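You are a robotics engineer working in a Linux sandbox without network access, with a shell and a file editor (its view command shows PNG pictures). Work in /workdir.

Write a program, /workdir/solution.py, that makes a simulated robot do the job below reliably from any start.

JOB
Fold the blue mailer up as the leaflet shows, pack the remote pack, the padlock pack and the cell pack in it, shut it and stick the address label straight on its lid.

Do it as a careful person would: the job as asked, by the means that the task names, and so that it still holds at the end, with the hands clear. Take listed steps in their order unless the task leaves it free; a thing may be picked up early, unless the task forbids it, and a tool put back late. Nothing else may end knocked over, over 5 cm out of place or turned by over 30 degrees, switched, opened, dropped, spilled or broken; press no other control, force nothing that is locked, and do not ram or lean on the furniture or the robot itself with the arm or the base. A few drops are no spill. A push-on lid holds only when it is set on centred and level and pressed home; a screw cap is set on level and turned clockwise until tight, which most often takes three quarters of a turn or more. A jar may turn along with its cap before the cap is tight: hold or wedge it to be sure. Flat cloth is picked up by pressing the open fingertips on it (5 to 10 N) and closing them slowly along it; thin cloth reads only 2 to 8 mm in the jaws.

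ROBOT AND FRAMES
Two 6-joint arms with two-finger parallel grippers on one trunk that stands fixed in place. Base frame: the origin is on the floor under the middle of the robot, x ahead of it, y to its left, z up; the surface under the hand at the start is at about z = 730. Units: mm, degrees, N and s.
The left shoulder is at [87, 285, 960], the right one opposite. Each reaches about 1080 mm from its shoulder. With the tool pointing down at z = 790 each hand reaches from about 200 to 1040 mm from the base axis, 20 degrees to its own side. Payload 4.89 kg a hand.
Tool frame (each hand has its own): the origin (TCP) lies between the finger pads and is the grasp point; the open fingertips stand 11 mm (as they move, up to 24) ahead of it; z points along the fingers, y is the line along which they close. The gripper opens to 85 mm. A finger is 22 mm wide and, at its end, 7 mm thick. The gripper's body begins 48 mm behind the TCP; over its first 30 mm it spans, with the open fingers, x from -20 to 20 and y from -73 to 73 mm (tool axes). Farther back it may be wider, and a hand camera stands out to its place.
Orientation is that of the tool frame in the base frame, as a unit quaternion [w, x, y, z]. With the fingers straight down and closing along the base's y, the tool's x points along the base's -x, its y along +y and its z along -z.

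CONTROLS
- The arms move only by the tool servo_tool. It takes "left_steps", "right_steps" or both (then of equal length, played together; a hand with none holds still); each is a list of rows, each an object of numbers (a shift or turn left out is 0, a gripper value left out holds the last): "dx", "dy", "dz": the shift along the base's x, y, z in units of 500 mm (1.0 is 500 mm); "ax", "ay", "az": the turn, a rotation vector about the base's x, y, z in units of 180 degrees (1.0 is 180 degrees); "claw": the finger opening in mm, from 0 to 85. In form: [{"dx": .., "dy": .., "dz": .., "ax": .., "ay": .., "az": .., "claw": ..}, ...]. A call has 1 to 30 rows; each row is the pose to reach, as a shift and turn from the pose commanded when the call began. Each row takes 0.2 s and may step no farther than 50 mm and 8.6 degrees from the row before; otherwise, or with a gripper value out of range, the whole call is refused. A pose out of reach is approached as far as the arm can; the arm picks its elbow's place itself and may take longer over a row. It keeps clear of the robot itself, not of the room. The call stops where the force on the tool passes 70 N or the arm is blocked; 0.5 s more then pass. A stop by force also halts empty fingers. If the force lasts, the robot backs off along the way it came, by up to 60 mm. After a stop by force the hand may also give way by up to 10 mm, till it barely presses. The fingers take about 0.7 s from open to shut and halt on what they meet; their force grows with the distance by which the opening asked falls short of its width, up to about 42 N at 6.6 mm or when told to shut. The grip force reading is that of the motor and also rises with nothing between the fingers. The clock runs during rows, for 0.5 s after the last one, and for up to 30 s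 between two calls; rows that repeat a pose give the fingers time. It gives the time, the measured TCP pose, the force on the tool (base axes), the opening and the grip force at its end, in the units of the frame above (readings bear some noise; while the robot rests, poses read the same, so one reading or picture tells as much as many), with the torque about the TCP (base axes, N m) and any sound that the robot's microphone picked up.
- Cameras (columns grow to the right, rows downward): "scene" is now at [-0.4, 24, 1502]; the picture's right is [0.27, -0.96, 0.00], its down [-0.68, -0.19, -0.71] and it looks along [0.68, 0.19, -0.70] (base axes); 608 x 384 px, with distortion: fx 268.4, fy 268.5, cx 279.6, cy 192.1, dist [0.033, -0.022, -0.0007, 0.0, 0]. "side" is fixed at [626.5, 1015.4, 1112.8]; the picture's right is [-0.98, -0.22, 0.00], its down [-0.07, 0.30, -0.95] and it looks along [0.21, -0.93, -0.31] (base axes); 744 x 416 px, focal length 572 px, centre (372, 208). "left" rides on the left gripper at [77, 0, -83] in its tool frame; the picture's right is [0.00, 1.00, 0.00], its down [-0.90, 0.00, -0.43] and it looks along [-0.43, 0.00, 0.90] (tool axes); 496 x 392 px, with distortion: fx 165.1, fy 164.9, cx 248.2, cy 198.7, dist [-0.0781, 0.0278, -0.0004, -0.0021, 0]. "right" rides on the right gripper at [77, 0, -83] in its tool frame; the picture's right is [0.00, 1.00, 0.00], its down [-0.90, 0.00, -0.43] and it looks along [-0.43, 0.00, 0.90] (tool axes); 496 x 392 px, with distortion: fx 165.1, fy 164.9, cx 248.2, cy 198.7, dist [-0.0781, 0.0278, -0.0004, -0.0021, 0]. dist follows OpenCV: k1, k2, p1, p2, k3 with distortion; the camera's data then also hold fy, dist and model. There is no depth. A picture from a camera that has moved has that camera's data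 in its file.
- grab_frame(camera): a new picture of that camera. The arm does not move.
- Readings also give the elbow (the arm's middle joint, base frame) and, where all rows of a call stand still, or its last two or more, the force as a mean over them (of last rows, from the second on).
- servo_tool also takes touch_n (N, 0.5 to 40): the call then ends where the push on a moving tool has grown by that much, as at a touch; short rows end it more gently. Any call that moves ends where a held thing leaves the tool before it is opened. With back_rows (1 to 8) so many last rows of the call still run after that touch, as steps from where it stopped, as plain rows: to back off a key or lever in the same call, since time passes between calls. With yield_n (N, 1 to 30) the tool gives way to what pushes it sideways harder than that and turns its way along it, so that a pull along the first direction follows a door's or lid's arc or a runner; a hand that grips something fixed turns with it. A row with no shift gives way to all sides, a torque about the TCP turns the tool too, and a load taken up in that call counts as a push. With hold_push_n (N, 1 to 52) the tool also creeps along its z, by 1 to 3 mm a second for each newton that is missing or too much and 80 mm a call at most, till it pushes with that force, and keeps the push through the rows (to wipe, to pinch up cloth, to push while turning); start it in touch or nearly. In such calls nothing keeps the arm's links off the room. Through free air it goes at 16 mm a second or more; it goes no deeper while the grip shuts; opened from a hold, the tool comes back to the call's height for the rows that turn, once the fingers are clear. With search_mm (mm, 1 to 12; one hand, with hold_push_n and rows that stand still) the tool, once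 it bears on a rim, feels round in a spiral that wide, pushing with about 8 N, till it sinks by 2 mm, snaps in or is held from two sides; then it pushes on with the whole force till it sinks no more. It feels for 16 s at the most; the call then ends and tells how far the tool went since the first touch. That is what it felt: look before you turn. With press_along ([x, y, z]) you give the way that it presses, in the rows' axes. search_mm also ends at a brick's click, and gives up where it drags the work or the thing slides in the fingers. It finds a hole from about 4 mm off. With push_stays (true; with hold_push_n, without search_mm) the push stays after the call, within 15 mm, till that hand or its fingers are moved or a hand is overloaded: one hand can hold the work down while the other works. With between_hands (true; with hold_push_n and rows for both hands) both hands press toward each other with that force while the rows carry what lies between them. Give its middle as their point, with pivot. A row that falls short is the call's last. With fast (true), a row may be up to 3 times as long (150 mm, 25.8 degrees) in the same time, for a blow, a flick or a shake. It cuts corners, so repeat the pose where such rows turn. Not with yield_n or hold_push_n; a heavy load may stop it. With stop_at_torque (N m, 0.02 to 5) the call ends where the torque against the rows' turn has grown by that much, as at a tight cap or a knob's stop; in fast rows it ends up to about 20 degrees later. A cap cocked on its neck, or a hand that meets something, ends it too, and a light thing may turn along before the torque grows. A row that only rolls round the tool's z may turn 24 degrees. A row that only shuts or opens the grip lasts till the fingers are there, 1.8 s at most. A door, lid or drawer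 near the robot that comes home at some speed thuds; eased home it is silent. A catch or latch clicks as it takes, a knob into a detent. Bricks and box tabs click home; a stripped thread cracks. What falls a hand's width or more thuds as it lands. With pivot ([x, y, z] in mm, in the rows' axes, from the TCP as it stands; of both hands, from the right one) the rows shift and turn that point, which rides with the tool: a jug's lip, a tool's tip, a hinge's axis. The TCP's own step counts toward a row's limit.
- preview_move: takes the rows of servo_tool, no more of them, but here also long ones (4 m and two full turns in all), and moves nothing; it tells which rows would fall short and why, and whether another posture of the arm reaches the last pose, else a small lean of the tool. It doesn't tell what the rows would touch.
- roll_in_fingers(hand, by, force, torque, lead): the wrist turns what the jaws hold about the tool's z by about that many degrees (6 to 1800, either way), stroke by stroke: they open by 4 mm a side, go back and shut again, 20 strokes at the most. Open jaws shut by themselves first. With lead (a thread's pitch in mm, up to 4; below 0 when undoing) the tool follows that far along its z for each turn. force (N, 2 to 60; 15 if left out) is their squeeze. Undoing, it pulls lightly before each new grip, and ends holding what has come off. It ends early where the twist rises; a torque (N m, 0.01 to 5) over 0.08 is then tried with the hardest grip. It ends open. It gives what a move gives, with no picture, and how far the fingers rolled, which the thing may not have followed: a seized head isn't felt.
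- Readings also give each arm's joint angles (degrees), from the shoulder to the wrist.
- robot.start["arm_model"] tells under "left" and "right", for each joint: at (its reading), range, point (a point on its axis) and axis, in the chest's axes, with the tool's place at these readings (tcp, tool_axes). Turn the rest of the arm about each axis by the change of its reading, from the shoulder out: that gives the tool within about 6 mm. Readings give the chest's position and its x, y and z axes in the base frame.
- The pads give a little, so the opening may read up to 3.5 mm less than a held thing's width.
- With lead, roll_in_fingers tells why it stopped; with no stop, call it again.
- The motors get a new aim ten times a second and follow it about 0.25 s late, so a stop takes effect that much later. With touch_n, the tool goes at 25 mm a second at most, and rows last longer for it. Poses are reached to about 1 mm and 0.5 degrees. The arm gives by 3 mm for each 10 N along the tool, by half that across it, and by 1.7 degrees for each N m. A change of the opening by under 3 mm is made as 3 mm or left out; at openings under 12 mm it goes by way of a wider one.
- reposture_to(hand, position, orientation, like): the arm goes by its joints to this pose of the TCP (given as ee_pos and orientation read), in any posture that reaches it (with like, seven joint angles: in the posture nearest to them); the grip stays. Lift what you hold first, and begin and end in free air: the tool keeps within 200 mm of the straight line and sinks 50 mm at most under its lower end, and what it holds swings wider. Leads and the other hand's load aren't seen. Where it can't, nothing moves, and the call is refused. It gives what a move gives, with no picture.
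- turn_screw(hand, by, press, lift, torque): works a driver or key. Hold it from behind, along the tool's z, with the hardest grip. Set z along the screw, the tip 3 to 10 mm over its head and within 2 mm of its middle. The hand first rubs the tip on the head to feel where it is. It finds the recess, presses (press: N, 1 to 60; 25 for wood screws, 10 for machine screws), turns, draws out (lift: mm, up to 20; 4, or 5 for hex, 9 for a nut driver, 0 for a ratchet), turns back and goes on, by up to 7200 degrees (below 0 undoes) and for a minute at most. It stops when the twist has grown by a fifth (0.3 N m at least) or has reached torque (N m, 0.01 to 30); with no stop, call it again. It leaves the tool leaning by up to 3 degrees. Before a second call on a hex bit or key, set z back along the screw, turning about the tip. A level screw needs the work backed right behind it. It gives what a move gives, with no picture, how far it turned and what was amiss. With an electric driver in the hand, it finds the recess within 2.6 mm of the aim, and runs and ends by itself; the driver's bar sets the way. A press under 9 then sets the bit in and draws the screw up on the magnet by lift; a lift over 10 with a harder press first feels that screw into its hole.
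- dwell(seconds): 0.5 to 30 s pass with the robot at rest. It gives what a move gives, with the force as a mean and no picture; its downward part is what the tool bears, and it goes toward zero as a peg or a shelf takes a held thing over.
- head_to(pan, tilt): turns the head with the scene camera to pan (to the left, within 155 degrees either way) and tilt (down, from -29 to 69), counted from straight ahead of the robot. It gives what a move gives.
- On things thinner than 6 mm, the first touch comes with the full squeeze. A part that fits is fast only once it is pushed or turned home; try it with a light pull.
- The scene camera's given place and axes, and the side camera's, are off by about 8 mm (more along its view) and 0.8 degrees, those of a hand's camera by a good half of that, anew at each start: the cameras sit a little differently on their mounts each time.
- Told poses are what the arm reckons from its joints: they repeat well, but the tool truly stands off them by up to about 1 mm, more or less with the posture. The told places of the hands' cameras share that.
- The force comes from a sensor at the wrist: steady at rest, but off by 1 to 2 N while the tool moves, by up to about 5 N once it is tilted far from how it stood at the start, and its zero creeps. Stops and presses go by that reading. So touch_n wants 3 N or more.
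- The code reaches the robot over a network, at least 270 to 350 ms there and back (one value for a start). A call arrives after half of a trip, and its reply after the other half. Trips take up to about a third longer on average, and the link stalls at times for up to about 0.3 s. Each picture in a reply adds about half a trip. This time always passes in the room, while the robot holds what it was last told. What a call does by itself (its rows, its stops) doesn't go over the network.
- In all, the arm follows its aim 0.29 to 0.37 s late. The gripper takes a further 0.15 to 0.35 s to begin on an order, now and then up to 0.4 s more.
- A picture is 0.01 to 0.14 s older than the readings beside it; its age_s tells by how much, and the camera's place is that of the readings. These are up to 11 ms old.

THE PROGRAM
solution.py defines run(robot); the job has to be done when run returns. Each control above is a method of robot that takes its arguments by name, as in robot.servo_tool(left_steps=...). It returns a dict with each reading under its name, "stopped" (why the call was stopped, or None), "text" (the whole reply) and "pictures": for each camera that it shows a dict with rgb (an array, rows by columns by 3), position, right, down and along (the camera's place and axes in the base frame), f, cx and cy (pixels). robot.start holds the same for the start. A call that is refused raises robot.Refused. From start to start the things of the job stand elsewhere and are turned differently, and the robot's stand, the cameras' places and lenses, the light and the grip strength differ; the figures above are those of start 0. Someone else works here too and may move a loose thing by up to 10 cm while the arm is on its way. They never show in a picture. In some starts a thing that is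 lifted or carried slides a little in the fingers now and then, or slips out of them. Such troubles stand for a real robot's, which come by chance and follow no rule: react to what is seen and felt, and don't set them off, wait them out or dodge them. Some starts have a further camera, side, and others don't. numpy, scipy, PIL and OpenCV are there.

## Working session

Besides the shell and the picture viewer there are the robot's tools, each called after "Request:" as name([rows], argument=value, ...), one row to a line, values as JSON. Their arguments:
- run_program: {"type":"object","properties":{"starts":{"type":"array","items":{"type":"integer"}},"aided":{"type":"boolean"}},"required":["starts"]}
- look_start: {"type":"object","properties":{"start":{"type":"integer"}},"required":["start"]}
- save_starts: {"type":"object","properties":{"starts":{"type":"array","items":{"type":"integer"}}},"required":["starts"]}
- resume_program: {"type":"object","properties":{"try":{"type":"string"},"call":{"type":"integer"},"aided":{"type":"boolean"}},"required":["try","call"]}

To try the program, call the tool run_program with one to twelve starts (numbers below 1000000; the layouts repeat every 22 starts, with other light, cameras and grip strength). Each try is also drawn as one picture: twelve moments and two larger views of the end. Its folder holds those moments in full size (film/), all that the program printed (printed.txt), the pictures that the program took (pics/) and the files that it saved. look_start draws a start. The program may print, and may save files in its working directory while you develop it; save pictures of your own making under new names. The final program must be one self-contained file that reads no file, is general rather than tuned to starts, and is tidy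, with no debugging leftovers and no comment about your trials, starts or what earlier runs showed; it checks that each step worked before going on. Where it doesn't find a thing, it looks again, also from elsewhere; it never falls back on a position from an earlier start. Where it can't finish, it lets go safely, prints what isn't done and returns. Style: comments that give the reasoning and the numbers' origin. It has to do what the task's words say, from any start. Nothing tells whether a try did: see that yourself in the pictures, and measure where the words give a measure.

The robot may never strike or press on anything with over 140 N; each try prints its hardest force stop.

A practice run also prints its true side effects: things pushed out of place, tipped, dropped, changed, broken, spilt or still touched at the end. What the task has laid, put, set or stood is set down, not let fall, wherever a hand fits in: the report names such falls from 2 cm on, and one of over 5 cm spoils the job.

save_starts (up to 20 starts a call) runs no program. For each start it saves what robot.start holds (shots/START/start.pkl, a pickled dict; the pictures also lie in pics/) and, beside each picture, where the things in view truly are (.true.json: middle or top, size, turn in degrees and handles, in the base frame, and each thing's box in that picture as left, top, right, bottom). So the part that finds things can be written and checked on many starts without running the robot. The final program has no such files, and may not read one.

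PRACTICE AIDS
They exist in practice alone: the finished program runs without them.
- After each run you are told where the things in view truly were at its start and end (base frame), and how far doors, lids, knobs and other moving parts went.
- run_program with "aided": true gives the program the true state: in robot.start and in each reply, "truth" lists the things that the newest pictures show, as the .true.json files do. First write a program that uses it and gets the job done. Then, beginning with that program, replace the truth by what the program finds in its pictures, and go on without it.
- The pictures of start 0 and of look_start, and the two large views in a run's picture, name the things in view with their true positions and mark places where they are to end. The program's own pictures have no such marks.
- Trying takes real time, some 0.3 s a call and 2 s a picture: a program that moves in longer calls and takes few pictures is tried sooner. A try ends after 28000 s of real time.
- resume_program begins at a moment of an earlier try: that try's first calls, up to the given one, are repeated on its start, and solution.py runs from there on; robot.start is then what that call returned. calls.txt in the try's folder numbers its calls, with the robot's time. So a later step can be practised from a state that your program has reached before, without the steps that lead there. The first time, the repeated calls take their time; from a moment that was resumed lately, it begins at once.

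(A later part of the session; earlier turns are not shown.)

```bash
cd /workdir; cat runs/045_start29/log.txt | w/fl | head -48; wc -l p/*; cat p/1_geo.py
```

```text
== 10 lay the label on the lid after call 377 t=764
#378 lay4 L(-68,265,260)w85 Lfe=89 Ri=90 front=89 Rs=90 Rfe=89 Lo=90 Ro=90 Ls=91 Li=88 back=91 Rbe=90 lid=92 Rw=92 Lbe=90 Lw=91 tuck=88 rem(6,50,12,-1,0) pad(5,-51,11,2,0) cell(5,-2,11,-1,0) lab(244,291,76,-20,0)
#379 view_from1 L(92,234,260)w85
#381 view_from1 L(215,301,140)w85
  see#382 add 1.00 err(-0.4,0.8,0.1)
#383 take3 L(217,339,80)w30
#384 take4 L(244,329,76)w30
#385 take6 L(244,329,79)w3 lab(246,291,83,-18,13)
#386 take7 L(244,329,86)w2 lab(245,291,83,-19,20)
#387 take11 L(245,329,130)w0 lab(241,293,119,-24,35)
#388 view_from1 R(-10,-10,145)w85
  look#389 0.78 err(0.5,0.9,-0.3)
#390 lay10 R(-55,-184,204)w85
#391 hold_over7 L(-4,36,100)w0 lab(5,-1,89,-5,36)
#392 view_from1 R(55,11,155)w85
#394 lay18 R(18,-64,130)w0
#395 lay19 L(-5,38,100)w0 lab(5,2,89,-4,36)
#396 lay20 L(-5,38,85)w0 lab(7,1,77,0,34)
#397 lay23 L(-8,38,80)w2 FL(-2,2,5) lab(6,1,74,0,25)
#398 lay24 R(19,16,73)w0 FR(-1,-3,12) lab(6,1,74,0,23)
#399 lay25 R(19,16,73)w0 FR(2,1,5)
#400 lay26 L(-8,38,78)w13 FR(0,-2,5) lab(4,-1,75,-2,9)
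#401 lay27 L(-47,38,78)w13 lab(2,1,67,-1,3)
#402 lay28 L(-55,185,205)w85
#403 lay29 R(17,15,97)w0 lab(2,1,64,-1,3)
#404 view_from1 R(-10,-9,146)w85
  look#405 0.83 err(0.5,0.9,-0.1)
  see#405 add 1.00 err(-1.1,0.9,-0.5)
== 11 press the label down after call 405 t=829
#406 view_from1 R(-10,-9,146)w85
  look#407 0.84 err(0.5,0.9,-0.1)
  see#407 add 1.00 err(-1.1,1.0,-0.5)
#408 press9 R(1,3,86)w0
#409 press10 R(1,2,71)w0
#410 press11 R(1,3,65)w0 FR(-1,-1,7)
#411 press12 R(0,2,81)w0
#412 press9 R(9,-30,86)w0
#413 press10 R(9,-30,70)w0
#414 press11 R(11,-29,65)w0 FR(0,-2,6)
#415 press12 R(10,-30,82)w0
#416 press9 R(-11,-30,86)w0
#417 press10 R(-11,-30,71)w0
#418 press11 R(-10,-28,64)w0 FR(-1,-1,6)
#419 press12 R(-9,-29,82)w0
#420 press9 R(-10,34,86)w0
#421 press10 R(-9,34,70)w0
#422 press11 R(-9,36,64)w0 FR(-1,-1,6)
#423 press12 R(-9,35,82)w0
  165 p/1_geo.py
  325 p/2_vision.py
  187 p/3_motion.py
  134 p/4_scene.py
  502 p/5_fold.py
  348 p/6_pack.py
  142 p/7_label.py
   35 p/8_run.py
 1838 total
import re
from contextlib import contextmanager, suppress
from itertools import product

import cv2
import numpy as np
from scipy.spatial.transform import Rotation

# ---------------------------------------------------------------- geometry

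TABLE = 730.0                       # height of the table top, from the task
DOWN = np.diag([-1.0, 1.0, -1.0])   # fingers down, closing along y, camera on the robot's side
MIRROR = np.diag([1.0, -1.0, 1.0])
LEFT, RIGHT = 1, -1                 # a hand, or a side of the mailer, by the sign of its y
FRONT, BACK = -1, 1
NAME = {LEFT: 'left', RIGHT: 'right'}


class Trouble(Exception):
    """A step that did not work."""


def vec(*x):
    return np.array(x, float)


def sind(a):
    return np.sin(np.radians(a))


def cosd(a):
    return np.cos(np.radians(a))


def heading(a):
    return vec(cosd(a), sind(a))


def bearing(d):
    return np.degrees(np.arctan2(d[1], d[0]))


def wrap(a, period=360):
    return (a + period / 2) % period - period / 2


def rx(a):
    return np.array([[1, 0, 0], [0, cosd(a), -sind(a)], [0, sind(a), cosd(a)]])


def ry(a):
    return np.array([[cosd(a), 0, sind(a)], [0, 1, 0], [-sind(a), 0, cosd(a)]])


def rz(a):
    return np.array([[cosd(a), -sind(a), 0], [sind(a), cosd(a), 0], [0, 0, 1]])


def pointing(z, x):
    """The tool orientation with the fingers along z and the camera's side toward x."""
    z = vec(*z) / np.linalg.norm(z)
    x = vec(*x) - z * (z @ vec(*x))
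    x /= np.linalg.norm(x)
    return np.c_[x, np.cross(z, x), z]


def rectangle(u0, u1, v0, v1):
    return [(u0, v0), (u1, v0), (u1, v1), (u0, v1)]


def rim(corners, pitch=6):
    """Points along a polygon's edges (clear of its corners) and the edges' directions."""
    corners = np.array(corners, float)
    points, along = [], []
    for a, b in zip(corners, np.roll(corners, -1, axis=0)):
        length = np.linalg.norm(b - a)
        n = max(1, int(round(length / pitch)))
        points += [a + (b - a) * (k + .5) / n for k in range(n)]
        along += [(b - a) / length] * n
    return np.array(points), np.array(along)


class Face:
    """A flat piece of a thing, in its own plane z = 0; it is `thick` thick."""

    def __init__(self, corners, thick=0.0, pitch=6):
        corners = np.c_[np.array(corners, float), np.zeros(len(corners))]
        self.thick = thick
        self.points, self.along = rim(corners, pitch)
        # Edges are drawn in short pieces because the lens bends them.
        self.outline = np.vstack([np.linspace(a, b, int(np.linalg.norm(b - a) / 20) + 1, endpoint=False)
                                  for a, b in zip(corners, np.roll(corners, -1, axis=0))])


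def placed(state):
    """Rotation and origin of a thing from its state (a dict with x, y, yaw and perhaps z, roll, pitch)."""
    return (rz(state['yaw']) @ ry(state.get('pitch', 0)) @ rx(state.get('roll', 0)),
            vec(state['x'], state['y'], TABLE + state.get('z', 0)))


class Block:
    """A cuboid that stands on its state's place, its length along its own x."""

    def __init__(self, length, width, height):
        self.size = length, width, height
        a, b = length / 2, width / 2
        self.parts = [(Face(rectangle(-a, a, -b, b), pitch=3), np.eye(3), vec(0, 0, height))]
        if height > 1:
            for k in (1, -1):
                self.parts += [(Face(rectangle(-a, a, 0, height), pitch=3), rx(90), vec(0, k * b, 0)),
                               (Face(rectangle(-b, b, 0, height), pitch=3), rz(90) @ rx(90), vec(k * a, 0, 0))]

    def faces(self, state):
        R, p = placed(state)
        return [(face, R @ Q, p + R @ q) for face, Q, q in self.parts]


# The mailer's own frame: u from the front wall toward the lid, v to the left, w up from the table,
# the origin under the middle of the bottom. All sizes were measured on the flat blank.
BOARD = 3.0          # thickness; creases lie in the middle of it
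HALF_U = 51.4        # front and back creases
HALF_V = 93.4        # side creases
EAR_V = 89.8         # ear creases
WING_V = 81.8        # wing creases
WALL = 62.4          # height of the walls above their creases
STRIP = 6.6          # width of the strip between outer and inner side wall
LID = 99.0           # from the lid's crease to the tuck's


class Mailer:
    """The blank as a tree of panels. A state holds each crease's angle under the panel's name."""

    def __init__(self):
        self.panels = []
        self.add('bottom', None, (0, 0), None, rectangle(-HALF_U, HALF_U, -HALF_V, HALF_V))
        self.add('front', 'bottom', (-HALF_U, 0), ry,
                 [(0, -EAR_V), (0, EAR_V), (-62, EAR_V), (-62, 9), (-52, 6), (-52, -6), (-62, -9), (-62, -EAR_V)])
        self.add('back', 'bottom', (HALF_U, 0), lambda a: ry(-a), rectangle(0, WALL, -EAR_V, EAR_V))
        self.add('lid', 'back', (WALL, 0), lambda a: ry(-a), rectangle(0, LID, -WING_V, WING_V))
        self.add('tuck', 'lid', (LID, 0), lambda a: ry(-a),
                 [(0, -77), (40, -77), (53, -71), (59, -57), (59, 57), (53, 71), (40, 77), (0, 77)])
        for s in (LEFT, RIGHT):
            def side(name, parent, at, corners, s=s):
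                self.add((name, s), parent, (0, s * at), lambda a: rx(s * a), [(u, s * v) for u, v in corners])
            ear = [(3.6, 0), (3.2, 42), (5, 46), (43, 46), (58.2, 22), (58.5, 0)]
            side('front ear', 'front', EAR_V, [(-u, v) for u, v in ear])
            side('back ear', 'back', EAR_V, ear)
            side('wing', 'lid', WING_V, [(2, 0), (5, 14), (14, 29), (28, 43), (46.5, 53.5), (76, 53.5), (95, 0)])
            side('outer', 'bottom', HALF_V, rectangle(-52.5, 52.5, 0, 63))
            side('strip', ('outer', s), 63, rectangle(-48.7, 48.7, 0, STRIP))
            side('inner', ('strip', s), STRIP, [(-48.7, 0), (48.7, 0), (45, 61.2), (-45, 61.2)])

    def add(self, name, parent, at, hinge, corners):
        self.panels.append((name, parent, vec(*at, 0), hinge, Face(corners, BOARD)))

    def faces(self, state):
        R, p = placed(state)
        frames = {'bottom': (R, p + R[:, 2] * BOARD / 2)}
        for name, parent, at, hinge, _ in self.panels[1:]:
            R, p = frames[parent]
            frames[name] = R @ hinge(state.get(name, 0)), p + R @ at
        return [(face, *frames[name]) for name, _, _, _, face in self.panels]


MAILER = Mailer()
```

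```bash
cd /workdir; cat p/5_fold.py
```

```text
# ---------------------------------------------------------------- folding
# Creased board springs back to a little over half of the angle that it was bent to, so whatever has to stay
# up is either bent well past upright or held. One hand holds the light mailer while the other folds.
# Poses are written for a hand that works from the left; a mirrored frame makes them the right hand's.

ACROSS = rz(-90) @ DOWN     # fingers down and closing along u, the camera on the hand's own side
PINCH = 42                  # from the front crease to the ends of the fingers that hold the front wall
SEATED = 57                 # pressed to this height, with about 16 N, a side wall's strip lies level
FORK = 26                   # the flattest that the left wrist gets the fingers near the table's edge


def front_grip(frame, angle, opening=0, r=PINCH):
    """Fingers astride the front wall, which stands at this angle; the hand leans away from the other one."""
    return frame.tip((-HALF_U - r * cosd(angle), 35, BOARD / 2 + r * sind(angle)),
                     ry(angle - 90) @ rx(-25) @ ACROSS, opening)


def wall_grip(frame, opening=0, z=32, v=90.1):
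    """Fingers astride a finished side wall, leaning away from the lid."""
    return frame.tip((-5, v, z), ry(-15) @ DOWN, opening)


def beside(frame, place, lean, opening=0, y=0, u=0):
    """Fingers closing across a side wall and leaning outward; the point y of their ends is at place (v, w)."""
    return frame.tip((u, *place), rx(-lean) @ DOWN, opening, (0, y, 0))


def under_side(frame, angle, r=112, u=0):
    """The shut fingers' upper edge under the unrolled side wall, r from its crease."""
    return beside(frame, (HALF_V, 1) + r * heading(angle) + BOARD / 2 * heading(angle - 90), 50, y=-7, u=u)


def behind_back(frame, angle, r, v, slope=None):
    """The shut fingers' side against the outside of the back wall or of the lid above it."""
    slope = slope or np.interp(angle, [60, 100, 140], [22, 35, 48])
    forward, roll = np.interp(angle, [40, 85, 105, 140], [.12, -.2, -.2, .05]), np.interp(angle, [95, 140], [0, 50])
    R = pointing((forward, -cosd(slope), -sind(slope)), (-cosd(roll), 0, sind(roll)))
    out = vec(sind(angle), 0, -cosd(angle))
    gap = BOARD / 2 + 11 * abs(R[:, 0] @ out) + 7 * abs(R[:, 1] @ out)
    return frame.tip(vec(HALF_U + r * cosd(angle), v, BOARD / 2 + r * sind(angle)) + gap * out, R, 0)


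def pressing(state, side, z):
    """The fingertips' edge on a flat side wall. The right arm is nearly stretched, so it leans toward its shoulder."""
    v, turn = (110, 0) if side == LEFT else (135, 30)
    return Frame(state, side).tip((0, v, z), rz(turn) @ rx(-35) @ rz(90) @ DOWN, 40, (-11, 0, 0))


def fork(frame, u, z, opening):
    return frame.tip((u, 35, z), ry(FORK - 90) @ rx(-25) @ ACROSS, opening)


def lid_point(lid, short, out=BOARD / 2):
    """(u, w) of a point on the lid's outside, so far short of the tuck's crease."""
    return vec(HALF_U, WALL + BOARD / 2) + (LID - short) * heading(90 + lid) + out * heading(lid)


def one_finger(frame, place, tilt, opening, which):
    """The end of the FRONT or BACK finger at (u, w), in the middle of the mailer's width."""
    return frame.tip((place[0], 0, place[1]), ry(-tilt) @ ACROSS, opening, (0, which * opening / 2, 0))


def on_lid(frame, lid, tilt, opening=60, lift=0):
    return one_finger(frame, lid_point(lid, 31) + (0, lift), tilt, opening, BACK)


class Folding:
    """The leaflet's steps 2 to 7."""

    def __init__(self, scene):
        self.scene, self.arms = scene, scene.arms
        self.held = None        # the mailer's state when the holding hand took it
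        self.done = set()       # the sides whose tabs have clicked, and the flaps that stay bent

    def holding(self, hand, **lifted):
        return Frame({**self.held, **lifted}, hand)

    def expect(self, crease, low, high):
        if not low <= self.scene.box[crease] <= high:
            what = crease if isinstance(crease, str) else f'{NAME[crease[1]]} {crease[0]}'
            raise Trouble(f'the {what} panel stands at {self.scene.box[crease]:.0f} degrees')

    def check_grip(self, hand, thickness):
        if not -2.5 < self.arms.width(hand) - thickness < 4:
            raise Trouble(f'the {NAME[hand]} hand does not hold the mailer')

    # ---- holding

    def drag_to_edge(self):
        """Slide the flat blank under both hands till its front wall overhangs the table's edge."""
        arms, scene = self.arms, self.scene
        goal = scene.table.frame.state(78, scene.table.frame.local(placed(scene.home)[1])[1])
        for _ in range(5):
            scene.look(LEFT)
            if apart(scene.box, goal) < 14 and scene.table.frame.local(scene.frame().p)[0] < 82:
                return
            arms.move(RIGHT, standby(Frame(goal, RIGHT)))
            hands = [LEFT] + [RIGHT] * arms.reaches(RIGHT, [pressing(scene.box, RIGHT, z) for z in (60, -4)])

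            def press(states, z, **options):
                arms.move(LEFT, *[[pressing(state, side, z) for state in states] for side in hands], **options)
            press([scene.box], 60)
            press([scene.box], 9)
            press([scene.box], -4, step=4, wait=1)      # 7 mm into the board: the arms give, with about 10 N
            # The fingers slip on the board by nearly a third of their way, so they go that much farther.
            way = sliding(scene.box, goal, share=1 + min(.4, 35 / apart(scene.box, goal)))
            press(way, -4, step=10, turn=3, wait=1)
            press(way[-1:], 60)
            arms.move(RIGHT, standby(Frame(goal, RIGHT)))
            scene.box.update(goal)
        raise Trouble('the blank does not slide to the edge')

    def fork_front(self):
        """Take the flat front wall by its overhang, raising it to the fingers' slope as they shut."""
        arms, frame = self.arms, self.scene.frame()
        self.scene.box = {'front': 0, 'back': 0, 'lid': 0, **self.scene.box}
        u = -HALF_U - PINCH * cosd(FORK)
        arms.move(LEFT, [fork(frame, *p, 50) for p in ((-122, 90), (-122, 20), (-112, 11), (u, 3))])
        arms.move(LEFT, [fork(frame, u, 3, opening) for opening in (35, 18)], wait=2)
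        arms.move(LEFT, [fork(frame, u, 12, 18), front_grip(frame, FORK, 18), front_grip(frame, FORK)], wait=3)
        self.taken(LEFT, BOARD, lambda f: front_grip(f, FORK))
        self.scene.box['front'] = FORK

    def take_front(self):
        """Take the creased front wall as it stands, and hold it upright."""
        arms, frame, angle = self.arms, self.scene.frame(), self.scene.box['front']
        arms.move(LEFT, [front_grip(frame, angle, 30, r) for r in (110, 75, PINCH)])
        arms.move(LEFT, front_grip(frame, angle), wait=3)
        self.taken(LEFT, BOARD, lambda f: front_grip(f, angle))
        self.turn_front(90)

    def turn_front(self, angle):
        self.arms.move(LEFT, [front_grip(self.holding(LEFT), a) for a in span(self.scene.box['front'], angle, 7)])
        self.scene.box['front'] = angle

    def leave_front(self):
        frame, angle = self.holding(LEFT), self.scene.box['front']
        self.arms.move(LEFT, front_grip(frame, angle, 30), wait=2)
        self.arms.move(LEFT, [front_grip(frame, angle, 30, r) for r in (75, 110)] + [standby(frame)])

    def take_wall(self):
        arms, frame = self.arms, self.scene.frame(RIGHT)
        arms.move(RIGHT, [wall_grip(frame, 36, 110, 140), wall_grip(frame, 36, 92), wall_grip(frame, 36)])
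        arms.move(RIGHT, wall_grip(frame), wait=3)
        self.taken(RIGHT, STRIP + BOARD, wall_grip)

    def leave_wall(self, frame):
        self.arms.move(RIGHT, wall_grip(frame, 36), wait=2)
        self.arms.move(RIGHT, [wall_grip(frame, 36, 92), wall_grip(frame, 36, 130, 150), standby(frame)])

    def taken(self, hand, thickness, grip):
        """Check a new grip, and bring the mailer back to its place with it."""
        scene = self.scene
        self.check_grip(hand, thickness)
        if apart(scene.box, scene.home) > 8:
            self.arms.move(hand, [grip(Frame(state, hand)) for state in sliding(scene.box, scene.home)], step=12, turn=3)
            scene.box.update(scene.home)
        self.held = dict(scene.box)

    # ---- front and back

    def raise_ends(self):
        """Bend the back wall so far that it stays nearly upright by itself, then crease the front wall."""
        scene = self.scene
        if 'front' in scene.box:        # begun before
            scene.look(RIGHT, 'back', 'front')
        if scene.box.get('front', 0) < 32:
            self.drag_to_edge()
            self.fork_front()
            if scene.box['back'] < 25:
                self.swing_bottom()
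                scene.look(RIGHT, 'back')
                self.expect('back', 25, 75)
            if scene.box['back'] < 70:
                self.overbend_back()
                scene.look(RIGHT, 'back')
                self.expect('back', 70, 100)
            # The grip shifts as it bends the flat wall, so it is given up and later taken anew.
            self.turn_front(98)
            self.turn_front(54)
            self.leave_front()
            scene.look(RIGHT, 'front', 'back')
        self.expect('front', 32, 75)

    def swing_bottom(self):
        """No finger gets under the flat lid. So the right hand pins the lid and the left swings all the rest
        up about the back crease; laid down again, the lid stands off the table."""
        arms, left, right = self.arms, self.holding(LEFT), self.holding(RIGHT)

        def pin(u, v, z):
            return right.tip((u, v, z), pointing((.08, -sind(52), -cosd(52)), (0, 0, 1)), 0, (-11, 0, 0))

        def swung(angle):
            r = 2 * HALF_U + 2 * sind(min(angle, 90))
            wall = angle + np.interp(angle, [0, 70], [FORK, 0])
            u, w = vec(HALF_U, BOARD / 2) + (r * heading(angle) + PINCH * heading(wall)) * (-1, 1)
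            return left.tip((u, 35, w), ry(wall - 90) @ rx(-25) @ ACROSS, 0)
        arms.move(RIGHT, [pin(100, 110, 90), pin(140, 68, 25), pin(140, 68, 8)])
        arms.move(RIGHT, pin(140, 68, 0), step=4, wait=1)
        arms.move(LEFT, [swung(a) for a in span(0, 107, 7)], step=25, wait=1)
        arms.move(LEFT, [swung(a) for a in span(107, 45, 7)], step=25)
        arms.move(RIGHT, [pin(135, 80, 20), pin(135, 185, 50), pin(120, 200, 90)])
        arms.move(LEFT, [swung(a) for a in span(45, 0, 7)], step=25)
        self.check_grip(LEFT, BOARD)
        self.scene.box['back'] = 40

    def overbend_back(self):
        """Bend the back wall to 150 degrees, from where it springs back to 87. The side walls fold its flat ears
        back on the way."""
        arms, frame = self.arms, self.scene.frame(RIGHT)
        first = self.scene.box['back'] - 7

        def push(angle):        # first under the lid's wing, which stands highest, then on the wall itself
            return behind_back(frame, angle, np.interp(angle, [35, 60, 80, 105], [130, 110, 110, 50]),
                               np.interp(angle, [80, 105], [104, 68]))
        arms.move(RIGHT, [behind_back(frame, first + 20, 130, 190), behind_back(frame, first, 130, 155), push(first)])
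        arms.move(RIGHT, [push(a) for a in span(first, 105, 5)], step=20)
        arms.move(RIGHT, [push(a) for a in span(105, 136, 5)], step=12)
        for angle in (146, 152, 155, 158):      # the arm gives by the last 8 degrees
            arms.move(RIGHT, push(angle), step=3)
            if np.linalg.norm(arms.force(RIGHT)) > 20:      # 150 degrees take 14 N
                break
        arms.dwell(3)       # held bent, board creeps
        arms.move(RIGHT, [push(a) for a in span(angle, 105, 7)] + [behind_back(frame, a, 50, 68, 35) for a in (100, 90, 80, 68)]
                  + [behind_back(frame, 68, 55, 175, 35)])
        self.scene.box.update({'back': 85, ('back ear', LEFT): -16, ('back ear', RIGHT): -16})

    def right_back(self):
        """The crease's friction holds the back wall anywhere from 75 to 87 degrees; leave it at the most, as
        under 83 its ear is in the way of the side wall's strip."""
        frame = self.scene.frame(RIGHT)

        def push(angle, v=104):
            return behind_back(frame, angle, 110, v)
        self.arms.move(RIGHT, [push(73, 200), push(48, 170), push(48)])
        self.arms.move(RIGHT, [push(a) for a in span(48, 98, 6)], step=20)
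        self.arms.move(RIGHT, [push(a) for a in span(94, 76, 2)] + [push(64), push(64, 170), push(85, 200)], step=25)
        self.arms.move(RIGHT, beside(frame, (195, 100), 35))        # round the wing's end

    # ---- sides

    def fold_ear(self, side, end):
        """Lead an ear round its crease to 170 degrees, from where it springs back to square."""
        arms, frame = self.arms, self.scene.frame(side)
        leaning = end == BACK and side == RIGHT     # that wall is still loose, and yields to a push high up
        wall, height, a, b, over = (86, 14, 37, 30, 4) if leaning else (89.5, 30, 34, 28, 2)
        up, inward = vec(end * cosd(wall), 0, sind(wall)), vec(-end * sind(wall), 0, cosd(wall))
        R = pointing(-cosd(35) * (vec(0, cosd(15), 0) + sind(15) * inward) - sind(35) * up, (-1, 0, 0))

        def at(out, ahead, lift=0):
            return frame.tip(vec(end * HALF_U, EAR_V + out, BOARD / 2 + lift) + height * up + ahead * inward, R, 0)
        arms.move(side, [at(85, -35, 25), at(a, -32)])
        arms.move(side, [at(a + 2, -15)] + [at(a * cosd(t) + 2, b * sind(t)) for t in range(0, 151, 15)]
                  + [at(4 - a, 15 - over)], step=11, wait=1)
        arms.move(side, [at(4 - a, b), at(-10, b + 8), at(40, b + 8), at(70, b + 8, 25)], step=30)
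        self.scene.box['front ear' if end == FRONT else 'back ear', side] = 90

    def lift_side(self, side, raised, lowered, u):
        """The holder raises this side off the table, the fingers go under it, and they lead it upright."""
        arms, frame = self.arms, self.scene.frame(side)

        def at(v, z):
            return beside(frame, (v, z), 50, y=-7, u=u)
        arms.move(side, [at(200, 130), at(250, 85), at(245, 26)], raised, step=30)
        arms.move(side, at(203, 26))
        arms.move(side, under_side(frame, 14, u=u), lowered, step=15, wait=1)
        arms.move(side, [under_side(frame, a, u=u * (90 - a) / 70) for a in span(20, 90, 5)], step=12, wait=1)

    def roll_side(self, side):
        """With the side wall upright against the ears, one finger backs it and the other leads the inner wall
        over and down, till a squeeze at the foot brings its tab to the slot."""
        arms, frame = self.arms, self.scene.frame(side)

        def inner(bend):        # where a finger bears on the inner wall; the strip's crease takes the first of the bend
            return (vec(HALF_V, 64.5) + STRIP * heading(90 + min(.85 * bend, 95)) + 45 * heading(90 + bend)
                    + BOARD / 2 * heading(bend))

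        def astride(bend, z):
            d = inner(bend) - (HALF_V + BOARD / 2, z)
            width = np.linalg.norm(d)
            return beside(frame, inner(bend), 180 - bearing(d) % 360, width, -width / 2)
        arms.move(side, [beside(frame, inner(0), 52, w, -w / 2 - 7) for w in (10, 20, 30, 40, 50, 60, 68)], wait=1)
        arms.move(side, [beside(frame, inner(bend), 52, 68, -34 - 7 * (bend < 40)) for bend in range(10, 51, 10)], step=10)
        arms.move(side, astride(60, 42), wait=1)
        arms.move(side, [astride(*p) for p in ((70, 43), (80, 43), (90, 43), (100, 42), (110, 40), (120, 37), (135, 33))],
                  step=6, turn=5, wait=1)
        arms.move(side, beside(frame, (78, 9), 0, 34), step=8, wait=1)
        for opening in (26, 18, 10, 0):
            arms.move(side, beside(frame, (95 - max(opening, STRIP + BOARD) / 2, 9), 0, opening), wait=2)
        arms.dwell(2)
        arms.move(side, beside(frame, (90.1, 9), 0, 30), wait=2)
        arms.move(side, beside(frame, (90.1, 85), 0, 30))
        self.scene.box.update({('outer', side): 90, ('strip', side): 88, ('inner', side): 92})

    def press_side(self, side, depths):
        """Press on the strip, which drives the tab into its slot, till it clicks. The wall's top is at 66 mm
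        and the arm gives 0.3 mm per newton, so 60 mm is a light press and 51 mm is one of 28 N."""
        arms, frame, clicks = self.arms, self.scene.frame(side), self.arms.clicks
        arms.move(side, [beside(frame, (88, z), 0) for z in (90, 72)], wait=3)
        for z in depths:
            arms.move(side, beside(frame, (88, z), 0), step=4, wait=1)
            if arms.clicks > clicks:
                break
        arms.move(side, beside(frame, (88, 90), 0))

    def fold_right(self):
        arms, scene, outer = self.arms, self.scene, ('outer', RIGHT)
        scene.box.setdefault(outer, 0)
        scene.look(RIGHT, 'front', 'back', outer)
        self.take_front()
        if scene.box[outer] < 20:
            scene.look(RIGHT, 'back')
            self.fold_ear(RIGHT, FRONT)
            self.fold_ear(RIGHT, BACK)
            scene.look(RIGHT, 'back')

            # Lifted by its front wall, the mailer hangs level only with that wall at the crease's resting angle.
            def carried(angle, z):
                return front_grip(self.holding(LEFT, z=z, roll=-z / 7), angle)
            self.lift_side(RIGHT, [carried(70, 8), carried(50, 22), carried(42, 34)],
                           [carried(50, 12), carried(60, 0), carried(75, 0), carried(90, 0)], -15)
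            frame = scene.frame(RIGHT)
            arms.move(RIGHT, [under_side(frame, a) for a in span(80, 30, 10)] + [under_side(frame, 28, 150)], step=25)
            scene.box.update({outer: 40, 'back': 77})
            self.check_grip(LEFT, BOARD)
            scene.look(RIGHT, 'back', outer)
            self.expect(outer, 20, 60)
        clicks = arms.clicks
        if scene.box[outer] < 75:
            self.right_back()
            frame = scene.frame(RIGHT)
            arms.move(RIGHT, [under_side(frame, 35, 165), under_side(frame, 22, 150), under_side(frame, 22)])
            arms.move(RIGHT, [under_side(frame, a) for a in span(30, 90, 5)], step=12, wait=1)
            self.roll_side(RIGHT)
        self.latch(RIGHT, clicks)
        self.right_back()
        self.turn_front(93)
        self.turn_front(90)
        self.press_side(RIGHT, (SEATED,))
        self.leave_front()
        scene.box.update(front=89.5, back=89.5)
        scene.look(RIGHT, outer)
        self.expect(outer, 75, 110)
        scene.box[outer] = 90

    def latch(self, side, clicks):
        """Press on the rolled wall till its tab clicks, unless it has since `clicks` were counted."""
        if self.arms.clicks == clicks and side not in self.done:
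            self.press_side(side, (60, 57, 54, 51))
            if self.arms.clicks == clicks:
                raise Trouble(f'the {NAME[side]} wall did not click home')
        self.done.add(side)

    def fold_left(self):
        arms, scene, outer = self.arms, self.scene, ('outer', LEFT)
        scene.box.setdefault(outer, 0)
        scene.look(LEFT, outer)
        self.take_wall()
        clicks = arms.clicks
        if scene.box[outer] < 20:
            scene.look(LEFT)
            self.fold_ear(LEFT, BACK)
            self.fold_ear(LEFT, FRONT)
            scene.look(LEFT)

            def rolled(angle):      # about the right wall's foot
                return wall_grip(self.holding(RIGHT, z=HALF_V * sind(angle), roll=angle))
            clicks = arms.clicks
            self.lift_side(LEFT, [rolled(0), rolled(5), rolled(10)], [rolled(5), rolled(0)], 0)
            self.roll_side(LEFT)
        self.latch(LEFT, clicks)
        self.press_side(LEFT, (SEATED + 2,))
        self.leave_wall(self.holding(RIGHT))
        scene.look(LEFT, outer)
        self.expect(outer, 75, 110)
        scene.box[outer] = 90

    def bring_home(self):
        """Slide the open mailer back to the work place, if someone has moved it."""
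        self.scene.look(LEFT)
        if apart(self.scene.box, self.scene.home) > 25:
            self.take_wall()
            self.leave_wall(self.holding(RIGHT))
            self.scene.look(LEFT)

    # ---- lid

    def fold_tuck(self):
        """Bend the tuck to 132 degrees, from where it springs back to about 75. The lid is leant back meanwhile,
        as the forearm would meet the table with the fingers any flatter than 80 degrees from the vertical."""
        arms, frame = self.arms, self.scene.frame()

        def grip(tuck, lid, r=28, opening=0):
            place = (vec(HALF_U, 25, WALL + BOARD / 2) + LID * vec(-sind(lid), 0, cosd(lid))
                     + r * vec(-sind(lid + tuck), 0, cosd(lid + tuck)))
            return frame.tip(place, ry(-lid - tuck) @ rx(-30) @ ACROSS, opening)
        arms.move(LEFT, [frame.tip((15, 140, 290), rx(-30) @ ACROSS, 50), grip(0, 0, 95, 50), grip(0, 0, 28, 50)])
        arms.move(LEFT, grip(0, 0), wait=3)
        self.check_grip(LEFT, BOARD)
        arms.move(LEFT, [grip(t, np.interp(t, [55, 132], [0, -52])) for t in span(0, 132, 7)], wait=1)
        arms.dwell(3)
        arms.move(LEFT, [grip(*p) for p in np.linspace((132, -52), (80, -17), 8)])
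        arms.move(LEFT, grip(80, -17, 28, 40), wait=2)
        arms.move(LEFT, grip(80, -17, 95, 40))
        self.scene.box.update(tuck=75, lid=-21)

    def fold_wing(self, side):
        """Lead a wing round with one finger and squeeze it toward the lid with both, to 160 degrees, from where it
        springs back to square. Under 88 degrees it would land on the side wall."""
        arms, frame = self.arms, self.scene.frame(side)
        lid = ry(-self.scene.box['lid'] - 1)
        R = lid @ pointing((0, -cosd(28), -sind(28)), (0, 0, 1))

        def at(out, ahead, opening=60, back=0, lift=0):     # the front finger's corner, from the wing's crease
            return frame.tip(vec(HALF_U, WING_V, WALL + BOARD / 2) + lid @ vec(-ahead, out, 62 + lift), R, opening,
                             (11, opening / 2 + back, 0))
        arms.move(side, [at(110, 40, lift=50), at(90, -30, back=7, lift=30), at(85, -30, back=7), at(36, -22, back=7)])
        arms.move(side, [at(37 * cosd(a) + 1.5 * sind(a), 36 * sind(a) + 14 * sind(2 * a), back=7 * (a < 85))
                         for a in range(0, 91, 15)] + [at(-8, 34), at(-18, 30), at(-28, 28)], step=8)
        arms.move(side, [at(-30, 32, 34), at(-34, 24, 26), at(-42, 24, 26)], step=8, wait=2)
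        arms.move(side, at(-42, 16, 18), wait=16)
        arms.move(side, [at(-34, 22, 34), at(-28, 33, 56)], wait=2)
        arms.move(side, [at(-5, 34), at(70, 34), at(90, 34, lift=60)], step=30)
        self.scene.box.update({('wing', side): 90, 'lid': -22})

    def fold_flaps(self):
        scene = self.scene
        if not {'tuck', ('wing', LEFT)} <= self.done:
            scene.look(RIGHT)
            self.take_wall()
            if 'tuck' not in self.done:
                self.fold_tuck()
                self.confirm(LEFT, 'tuck', 50)
            self.fold_wing(LEFT)
            self.confirm(LEFT, ('wing', LEFT), 35)
            self.leave_wall(self.holding(RIGHT))
        scene.look(LEFT)
        scene.box['front'] = 90
        self.take_front()
        self.fold_wing(RIGHT)
        self.confirm(RIGHT, ('wing', RIGHT), 35)
        self.leave_front()

    def confirm(self, hand, crease, least):
        """Check by eye that a flap has stayed bent. Once it shows against the blue lid the picture tells no
        more, so the board's known spring gives its exact angle."""
        angle = self.scene.box[crease]
        self.scene.look(hand, crease)
        self.expect(crease, least, 120)
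        self.scene.box[crease] = angle
        self.done.add(crease)

    def shut_lid(self):
        scene = self.scene
        scene.look(LEFT, 'lid')
        if scene.box['lid'] < 15 and apart(scene.box, scene.home) > 15:
            self.take_front()
            self.leave_front()
            scene.look(LEFT, 'lid')
        if scene.box['lid'] < 65:
            self.lead_lid()
        frame = scene.frame()
        self.arms.move(LEFT, [on_lid(frame, lid, np.interp(lid, [77, 86], [15, 0])) for lid in (77, 80, 84, 88, 93)],
                       step=8, wait=2)
        self.arms.move(LEFT, on_lid(frame, 90, 0, lift=60))
        scene.box.update(lid=91, tuck=89)
        scene.look(LEFT, 'lid')
        self.expect('lid', 85, 100)

    def lead_lid(self):
        """The rear finger drives the lid and the front one keeps the tuck bent past square, till its edge is behind
        the front wall. The push down on the tuck keeps the mailer in place."""
        arms, scene = self.arms, self.scene
        frame, first, before = scene.frame(), scene.box['lid'] - 5, dict(scene.box)

        def on_tuck(lid, tuck, r, tilt=0, opening=None, lift=0):
            place = lid_point(lid, 0, 0) + r * heading(90 + lid + tuck) + BOARD / 2 * heading(lid + tuck)
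            opening = opening or min(55, (lid_point(lid, 0) - place) @ heading(lid) / cosd(lid - tilt))
            return one_finger(frame, place + (0, lift), tilt, opening, FRONT)

        def spanning(lid, place):
            d = lid_point(lid, 32) - place
            return one_finger(frame, place, bearing(d), np.linalg.norm(d), FRONT)
        arms.move(LEFT, [frame.tip((-20, 60, 260), ACROSS, 55)] + [on_tuck(first, 80, 24, 0, 55, z) for z in (40, 10)])
        arms.move(LEFT, [on_tuck(first + 2, 86, 24, 0, 55, 2), on_tuck(first + 6, 94, 25, 0, 55, 1),
                         on_tuck(first + 12, 98, 26, 0, 55)], step=6, wait=1)
        arms.move(LEFT, [on_tuck(lid, 100, 28, 0, 50) for lid in span(first + 15, 20, 5)], step=10, wait=1)
        arms.move(LEFT, [on_tuck(lid, np.interp(lid, [20, 48], [100, 114]), np.interp(lid, [20, 48], [28, 38]),
                                 np.interp(lid, [25, 60], [0, 22])) for lid in range(25, 51, 5)], step=10, wait=1)
        # With a wing caught on its wall the lid stays at 25 degrees, and going on would pull the mailer off the table.
        scene.box.update(lid=45, tuck=115)
        scene.look(RIGHT, 'lid')
        scene.box['tuck'] = 80
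        if scene.box['lid'] < 35 or apart(scene.box, before) > 15:
            arms.grip(LEFT, 85)
            raise Trouble('a wing has caught on its wall')
        arms.move(LEFT, [spanning(lid, (u, w)) for lid, u, w in ((55, -39, 79), (60, -40, 75), (65, -42, 73),
                                                                 (69, -44, 72), (73, -46, 71), (77, -49, 70))],
                  step=6, wait=1)
        arms.move(LEFT, [on_lid(frame, 77, 15, opening) for opening in (45, 60)], wait=1)
```

```bash
cd /workdir; cat p/6_pack.py
```

```text
# ---------------------------------------------------------------- packing

# Across the mailer, where each pack is set down and where it is then pushed to. The fingers' links keep the
# hand from the side walls; the outer packs end within 76 mm of the middle, which leaves room for the wings.
BERTHS = {'remote pack': (28, 50), 'padlock pack': (-28, -52), 'cell pack': (-3, -3)}
LOW, HIGH = 26, 78      # a carried pack's foot: over the other packs, over the mailer's rim
TILT = 12               # the hand leans this far toward the robot, to clear the raised lid

# Where the right hand passes lower than a pack's top while it folds (u0, u1, v0, v1)
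LANES = ((-42, 20, -320, -220), (-30, 100, -258, -100), (100, 195, -275, -100))


def overhead(pose):
    """The pose raised over the tall things, and drawn in, as a stretched arm has no height to spare."""
    p, R, opening = pose
    rise = max(0, TABLE + 150 - p[2])
    return p + rise * np.r_[-R[:2, 2], 1], R, opening


class Grasp:
    """A way to hold a pack: the hand is turned against its length by a multiple of 90 degrees and tilted
    about the closing line, which keeps the pads flat on its sides. With a skew, the hand comes down turned
    by that much more, and the shutting fingers turn the light pack square to them."""

    def __init__(self, name, hand, turn, tilt, skew=0):
        self.name, self.hand, self.turn, self.tilt, self.skew = name, hand, turn, tilt, skew
        self.width = PACKS[name][0].size[turn % 180 == 0]
        self.span = (self.width + 22 * sind(abs(skew))) / cosd(skew)    # what the 22 mm wide fingers have to pass
        self.open, self.shut = min(self.span + 14, 85), self.width - 2.5    # the lightest grip that the jaws have

    def pose(self, state, opening, lift=0, back=0):
        """With the fingers' lowest corner 4 mm over the pack's foot; `back` withdraws along the fingers."""
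        return Frame(state).tip((0, 0, 4 + 11 * sind(self.tilt) + lift), rz(self.turn) @ ry(-self.tilt) @ DOWN, opening,
                                (0, 0, back))

    def squared(self, state):
        return {**state, 'yaw': state['yaw'] + self.skew}

    def suits(self, state):
        """Whether the jaws open wide enough, and the camera stays more or less on the robot's side."""
        return self.span < 78 and abs(wrap(state['yaw'] + self.turn + self.skew)) <= 110

    def facing(self, state):
        """A pack lies the same when turned half round: the one of the two states that turns the hand less."""
        return {**state, 'yaw': wrap(state['yaw'] + self.turn, 180) - self.turn}

    def approach(self, state):
        return [self.pose(state, self.open, 25, 45), self.pose(state, self.open, 25), self.pose(state, self.open)]


class Packing:
    """Moving the packs out of the blank's way, and later into the mailer."""

    def __init__(self, scene, folding):
        self.scene, self.arms, self.folding = scene, scene.arms, folding
        self.taken = None       # the cells that the folding will need
        self.folded = False
        self.bumped = set()     # (pack, turn of the hand) for the grasps that met something
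        self.begun = set()      # the packs that have been over the mailer

    # ---- planning

    def choose_home(self):
        """Pick the work place: the front wall over the table's edge, the middle far enough out for the left elbow,
        and, of the places that both hands reach, the one where the blank meets the least."""
        scene, table = self.scene, self.scene.table
        options = []
        for y in (215, 200, 230, 185, 245):
            home = table.frame.state(max(75, 690 - table.edge), y - table.frame.p[1])
            swept = np.any([table.under(MAILER, state, 8) for state in sliding(scene.box, home, 8)], axis=0)
            options.append((np.sum(swept & table.tall) // 30, len(options), home, swept))
        for _, _, scene.home, swept in sorted(options, key=lambda option: option[:2]):
            frame, name = Frame(scene.home), next(iter(PACKS))
            grasp = Grasp(name, RIGHT, 0, TILT)
            if (self.arms.reaches(RIGHT, [grasp.pose(frame.state(5, BERTHS[name][0]), grasp.shut, HIGH)])
                    and self.arms.reaches(LEFT, [fork(frame, -134, z, 50) for z in (90, 20)])):
                break
        u, v, _ = np.moveaxis(frame.local(table.cells), -1, 0)
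        self.taken = np.any([swept] + [(u0 < u) & (u < u1) & (v0 < v) & (v < v1) for u0, u1, v0, v1 in LANES], axis=0)

    def others(self, name, margin=0):
        table = self.scene.table
        return np.any([table.under(PACKS[other][0], state, margin) for other, state in self.scene.packs.items()
                       if other != name] + [np.zeros_like(table.tall)], axis=0)

    def gaps(self, name, poses, box):
        """How near each point of a hand that goes through these poses comes to the tall things (80 mm at most),
        the other packs and, if its state is given, the folded mailer with its raised lid. The packs' places are
        known three times as well as the rest, so a millimetre from them counts as three."""
        table = self.scene.table
        poses = poses[:1] + [pose for a, b in zip(poses, poses[1:]) for pose in between(a, b, rows_needed(a, b, 15, 8))]
        points = np.vstack([hand_points(pose) for pose in poses])
        height = points[:, 2] - TABLE
        gaps = [np.maximum(table.distance(table.tall, points), height - 80),
                3 * np.maximum(table.distance(self.others(name), points), height - 18)]
        if box:
            u, v, w = Frame(box).local(points).T
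            gaps += [np.max([abs(u) - 55, abs(v) - 97, w - 67], axis=0),
                     np.max([abs(u - 56) - 12, abs(v) - 140, w - 225], axis=0)]
        return np.min(gaps, axis=0)

    def route(self, grasp, state, box):
        """The poses that carry a pack low from where it lies to the mailer's right side, round the lid."""
        frame = Frame(box)
        u, v, _ = frame.local(placed(state)[1])
        stops = [frame.state(min(u, 190), -235), frame.state(20, -225)] if u > 60 else []
        return [grasp.pose(s, grasp.shut, LOW) for s in [state] + [grasp.facing(s) for s in stops + [frame.state(5, -165)]]]

    def packing_grasp(self, name, state, box, margin):
        """The grasp that takes a pack from here straight into the mailer, if there is one."""
        for turn in sorted((0, 180), key=lambda turn: abs(wrap(state['yaw'] + turn))):
            grasp = Grasp(name, RIGHT, turn, TILT)
            if (grasp.suits(state) and (name, turn) not in self.bumped
                    and self.gaps(name, grasp.approach(state) + self.route(grasp, state, box), box).min() > margin
                    and self.arms.reaches(RIGHT, grasp.approach(state))):
                return grasp
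        return None

    def any_grasps(self, name, state):
        """The grasps that can be made here, the roomiest and plainest first. A steeper tilt reaches farther.
        Once the lid is up, it is in the way of the left forearm."""
        options = []
        for tilt, turn, skew, hand in product((TILT, 25, 35, 44), (0, 180, 90, -90), (0, -20, 20),
                                              (RIGHT,) if self.folded else (RIGHT, LEFT)):
            grasp = Grasp(name, hand, turn, tilt, skew)
            if grasp.suits(state) and (name, turn) not in self.bumped:
                way = grasp.approach(grasp.squared(state))
                want = np.maximum(18 - self.gaps(name, way, self.folded and self.scene.box), 0)
                cost = want.max() + 5 * want.mean() + tilt / 8 + abs(skew) / 8 + 4 * (hand == LEFT) + (turn % 180 > 0)
                options.append((cost, grasp, way))
        for _, grasp, way in sorted(options, key=lambda option: option[0]):
            if self.arms.reaches(grasp.hand, [overhead(way[0])] + way):
                yield grasp

    def free_places(self, name, blocked, cost):
        """Up to eight states, the cheapest first, in which the pack would lie off the blocked cells with room for
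        the fingers. It may overhang the table's edge by 10 mm; to lie on a lead costs dearly."""
        table, (length, width, _) = self.scene.table, PACKS[name][0].size
        blocked = blocked | table.tall | self.others(name, 8)
        leads = cv2.morphologyEx(np.uint8(table.low), cv2.MORPH_CLOSE, disc(30 / table.CELL))
        leads[:4] = 0       # that is the edge itself

        def costs(along_u, along_v):
            kernel = int(along_v / table.CELL) | 1, int(along_u / table.CELL) | 1
            on_blocked, on_leads = (cv2.boxFilter(np.float32(m), -1, kernel, normalize=False) for m in (blocked, leads))
            return np.where((on_blocked > .5) | (table.u[:, None] < along_u / 2 - 10), np.inf, cost + 15 * on_leads)
        field, places = np.array([costs(length, width + 28), costs(width + 28, length) + 20]), []
        while len(places) < 8 and np.isfinite(field.min()):
            k, i, j = np.unravel_index(np.argmin(field), field.shape)
            places.append((field[k, i, j], table.frame.state(table.u[i], table.v[j], 90 * k)))
            field[k, max(i - 15, 0):i + 16, max(j - 15, 0):j + 16] = np.inf
        return places

    def plan_parking(self, name):
        """A grasp, a carrying height and a place from which the pack can go straight into the mailer: mostly at
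        the table's edge, which is bare. The left hand doesn't reach that far, and only brings the pack nearer."""
        scene, table, state = self.scene, self.scene.table, self.scene.packs[name]
        box = self.folded and scene.box

        def from_place(x, y):
            return np.linalg.norm(table.cells[..., :2] - (x, y), axis=2)
        places = self.free_places(name, self.taken, table.u[:, None] + .3 * from_place(state['x'], state['y']))
        places = {RIGHT: [(cost, place) for cost, place in places
                          if self.packing_grasp(name, place, box or scene.home, 8)],
                  LEFT: self.free_places(name, table.under(MAILER, scene.box, 4), from_place(table.edge + 150, 0))}
        for grasp in self.any_grasps(name, state):
            for _, place in places[grasp.hand]:
                place = grasp.facing(place)
                for lift in (LOW, HIGH + 10):
                    way = [grasp.pose(s, grasp.shut, lift) for s in (grasp.squared(state), place)]
                    # Where the pack lies now, the grasp is as roomy as can be had; so only the rest is judged.
                    onward = between(*way, 6) + grasp.approach(place)[::-1]
                    if self.gaps(name, onward, box).min() > 3:
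                        if self.arms.reaches(grasp.hand, way + grasp.approach(place)):
                            return grasp, lift, place
                        break
        raise Trouble(f'there is no way to move the {name} aside')

    # ---- handling

    def seen_from_above(self, grasp):
        """Hover over a pack and measure it again. Returns whether it lay where it was thought to."""
        scene, name, hand = self.scene, grasp.name, grasp.hand
        before = scene.packs[name]
        hover = grasp.approach(grasp.squared(before))[0]
        # Glare may hide a pack from one side, so there are other sides to look from.
        others = [ROOM.tip((before['x'] - 30, before['y'], 130), ry(-20) @ rz(turn) @ DOWN, 85) for turn in (0, 70, -70)]
        for pose in [hover] + others:
            if pose is hover or self.arms.reaches(hand, [pose]):
                self.travel(hand, pose)
                view = self.arms.view(hand)
                state, sure = max((scene.table.locate(*PACKS[name], [view], before, radius) for radius in (24, 120)),
                                  key=lambda t: t[1])
                if sure > .55:
                    scene.packs[name] = {**state, 'yaw': before['yaw'] + wrap(state['yaw'] - before['yaw'], 180)}
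                    if pose is not hover:
                        self.travel(hand, hover)
                    return apart(scene.packs[name], before) < 12
        self.travel(hand, REST[hand])
        scene.find_pack(name)
        return False

    def travel(self, hand, pose):
        """Go over everything on the table, and round the raised lid, to a pose."""
        here = self.arms.aim[hand]
        way = [overhead(here), overhead(pose), pose]
        if self.folded and hand == RIGHT and max(self.scene.frame().local(p[0])[0] for p in (here, pose)) > 40:
            way.insert(1, self.scene.frame().tip((40, -260, 150), ry(-TILT) @ DOWN, pose[2]))
        self.arms.move(hand, way)

    @contextmanager
    def picked(self, grasp, lift, refuge):
        """Take a pack up. If the work with it goes wrong, it is set down at the refuge and not let fall."""
        arms, name, state = self.arms, grasp.name, grasp.squared(self.scene.packs[grasp.name])
        first, *way = grasp.approach(state)
        arms.move(grasp.hand, first, wait=1)
        if arms.move(grasp.hand, way, step=5, touch_n=6):
            self.bumped.add((name, grasp.turn))
            raise Trouble(f'the fingers came down on something beside the {name}')
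        self.bumped.clear()
        arms.move(grasp.hand, grasp.pose(state, grasp.shut), wait=3)
        try:
            self.carry(grasp, [grasp.pose(state, grasp.shut, lift)])
            yield
        except Trouble:
            if self.holds(grasp):
                (x, y, _), R = arms.measured(grasp.hand)
                above = grasp.pose(refuge, grasp.shut, HIGH)
                self.carry(grasp, [(vec(x, y, above[0][2]), R, grasp.shut), above, grasp.pose(refuge, grasp.shut, 12)])
                self.set_down(grasp, refuge)
                self.scene.packs[name] = refuge
            raise

    def holds(self, grasp):
        """Empty jaws reach the opening asked; a pack stops them about 2 mm short of it."""
        return self.arms.width(grasp.hand) > grasp.shut + .8

    def carry(self, grasp, way):
        self.arms.move(grasp.hand, way, step=25, loaded=True)
        if not self.holds(grasp):
            raise Trouble(f'the {grasp.name} is not in the {NAME[grasp.hand]} hand')

    def set_down(self, grasp, state):
        """Lower till the pack stands, and let go. Returns whether it got all the way down."""
        arms = self.arms
        arms.move(grasp.hand, grasp.pose(state, grasp.shut, -2), step=4, touch_n=4, loaded=True)
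        if arms.tip(grasp.hand)[2] > Frame(state).p[2] + 4 + 11 * sind(grasp.tilt) + 10:
            return False
        arms.grip(grasp.hand, grasp.width + 7, wait=3)
        arms.move(grasp.hand, grasp.pose(state, grasp.width + 7, 30), step=12)
        return True

    def park(self, name):
        scene = self.scene
        grasp, lift, place = self.plan_parking(name)
        self.travel(-grasp.hand, REST[-grasp.hand])
        if not self.seen_from_above(grasp):
            return
        with self.picked(grasp, lift, grasp.squared(scene.packs[name])):
            self.carry(grasp, [grasp.pose(place, grasp.shut, z) for z in (lift, 12)])
            if not self.set_down(grasp, place):
                raise Trouble(f'the {name} came down on something')
        scene.packs[name] = place
        self.travel(grasp.hand, REST[grasp.hand])

    def make_room(self):
        """Park each pack that lies in the blank's way, or that could not be fetched once the lid is up."""
        scene = self.scene
        if not scene.home:
            self.choose_home()
        for _ in range(10):
            awkward = [name for name, state in scene.packs.items()
                       if (scene.table.under(PACKS[name][0], state) & self.taken).sum() > 12
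                       or not self.packing_grasp(name, state, scene.home, 6)]
            if not awkward:
                break
            self.park(min(awkward, key=lambda name: scene.packs[name]['x']))
        else:
            raise Trouble('the packs could not be cleared out of the way')
        for hand in NAME:
            self.travel(hand, REST[hand])

    def seen_inside(self, name, v, radius=24):
        """Where across the mailer a pack lies in it, looked for near v; None if it doesn't show there."""
        frame = self.scene.frame()
        view = self.scene.view_from(RIGHT, frame.tip((5, v / 2 - 15, 110), rx(8) @ ry(-TILT) @ DOWN, 85))
        state, sure = self.scene.table.locate(*PACKS[name], [view], {**frame.state(5, v), 'z': BOARD}, radius)
        u, v, _ = frame.local(placed(state)[1])
        return (u, v) if sure > .3 and abs(u) < 35 and abs(v) < 72 else None

    def put_in(self, name):
        arms, scene = self.arms, self.scene
        for _ in range(5):
            grasp = self.packing_grasp(name, scene.packs[name], scene.box, 2)
            if not grasp:
                self.park(name)
            elif self.seen_from_above(grasp):
                break
        else:
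            raise Trouble(f'the {name} could not be taken')
        with self.picked(grasp, LOW, grasp.facing(scene.frame().state(5, -185))):
            self.carry(grasp, self.route(grasp, scene.packs[name], scene.box)[1:])
            scene.look(LEFT)
            gate, berth = ({**grasp.facing(scene.frame().state(5, v)), 'z': BOARD} for v in (-165, BERTHS[name][0]))
            self.begun.add(name)
            self.carry(grasp, [grasp.pose(s, grasp.shut, HIGH - BOARD) for s in (gate, berth)])
            if not self.set_down(grasp, berth):
                raise Trouble(f'the {name} caught on the way into the mailer')
        arms.move(RIGHT, grasp.pose(berth, grasp.width + 7, 80))

    def push_across(self, name, u, v):
        """Push a pack on to its berth with the shut fingers."""
        arms, frame, goal = self.arms, self.scene.frame(), BERTHS[name][1]
        way = np.sign(goal - v)
        reach = way * (PACKS[name][0].size[1] / 2 + 11)     # a finger is 11 mm thick at the height of a pack's top

        def finger(v, z):
            return frame.tip((np.clip(u, -5, 8), v, z), ry(-TILT) @ DOWN, 0)
        start = v - reach - 4 * way
        if abs(start) > 45:     # the fingers' links would meet the wall
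            return
        arms.move(RIGHT, [finger(start, 90), finger(start, 40)], wait=3)
        arms.move(RIGHT, finger(start, 10), step=10)
        arms.move(RIGHT, finger(goal - reach, 10), step=5, wait=1)
        arms.move(RIGHT, [finger(goal - 1.3 * reach, 10), finger(goal - 1.3 * reach, 90)])

    def stow(self, name):
        scene, (first, last) = self.scene, BERTHS[name]
        self.folded = True
        self.folding.bring_home()
        outside = scene.frame().tip((5, -170, 130), ry(-TILT) @ DOWN, 85)
        place = None
        if name in self.begun:      # it may have slipped out over the mailer
            self.arms.move(RIGHT, outside)
            place = self.seen_inside(name, 0, 75)
            self.arms.move(RIGHT, outside)
        if not place:
            self.put_in(name)
            place = self.seen_inside(name, first)
        if place and last != first and abs(place[1] - last) > 4:
            self.push_across(name, *place)
            place = self.seen_inside(name, last, 50)
        if not place:
            raise Trouble(f'the {name} does not show in the mailer')
        del scene.packs[name]
        self.arms.move(RIGHT, outside)
```

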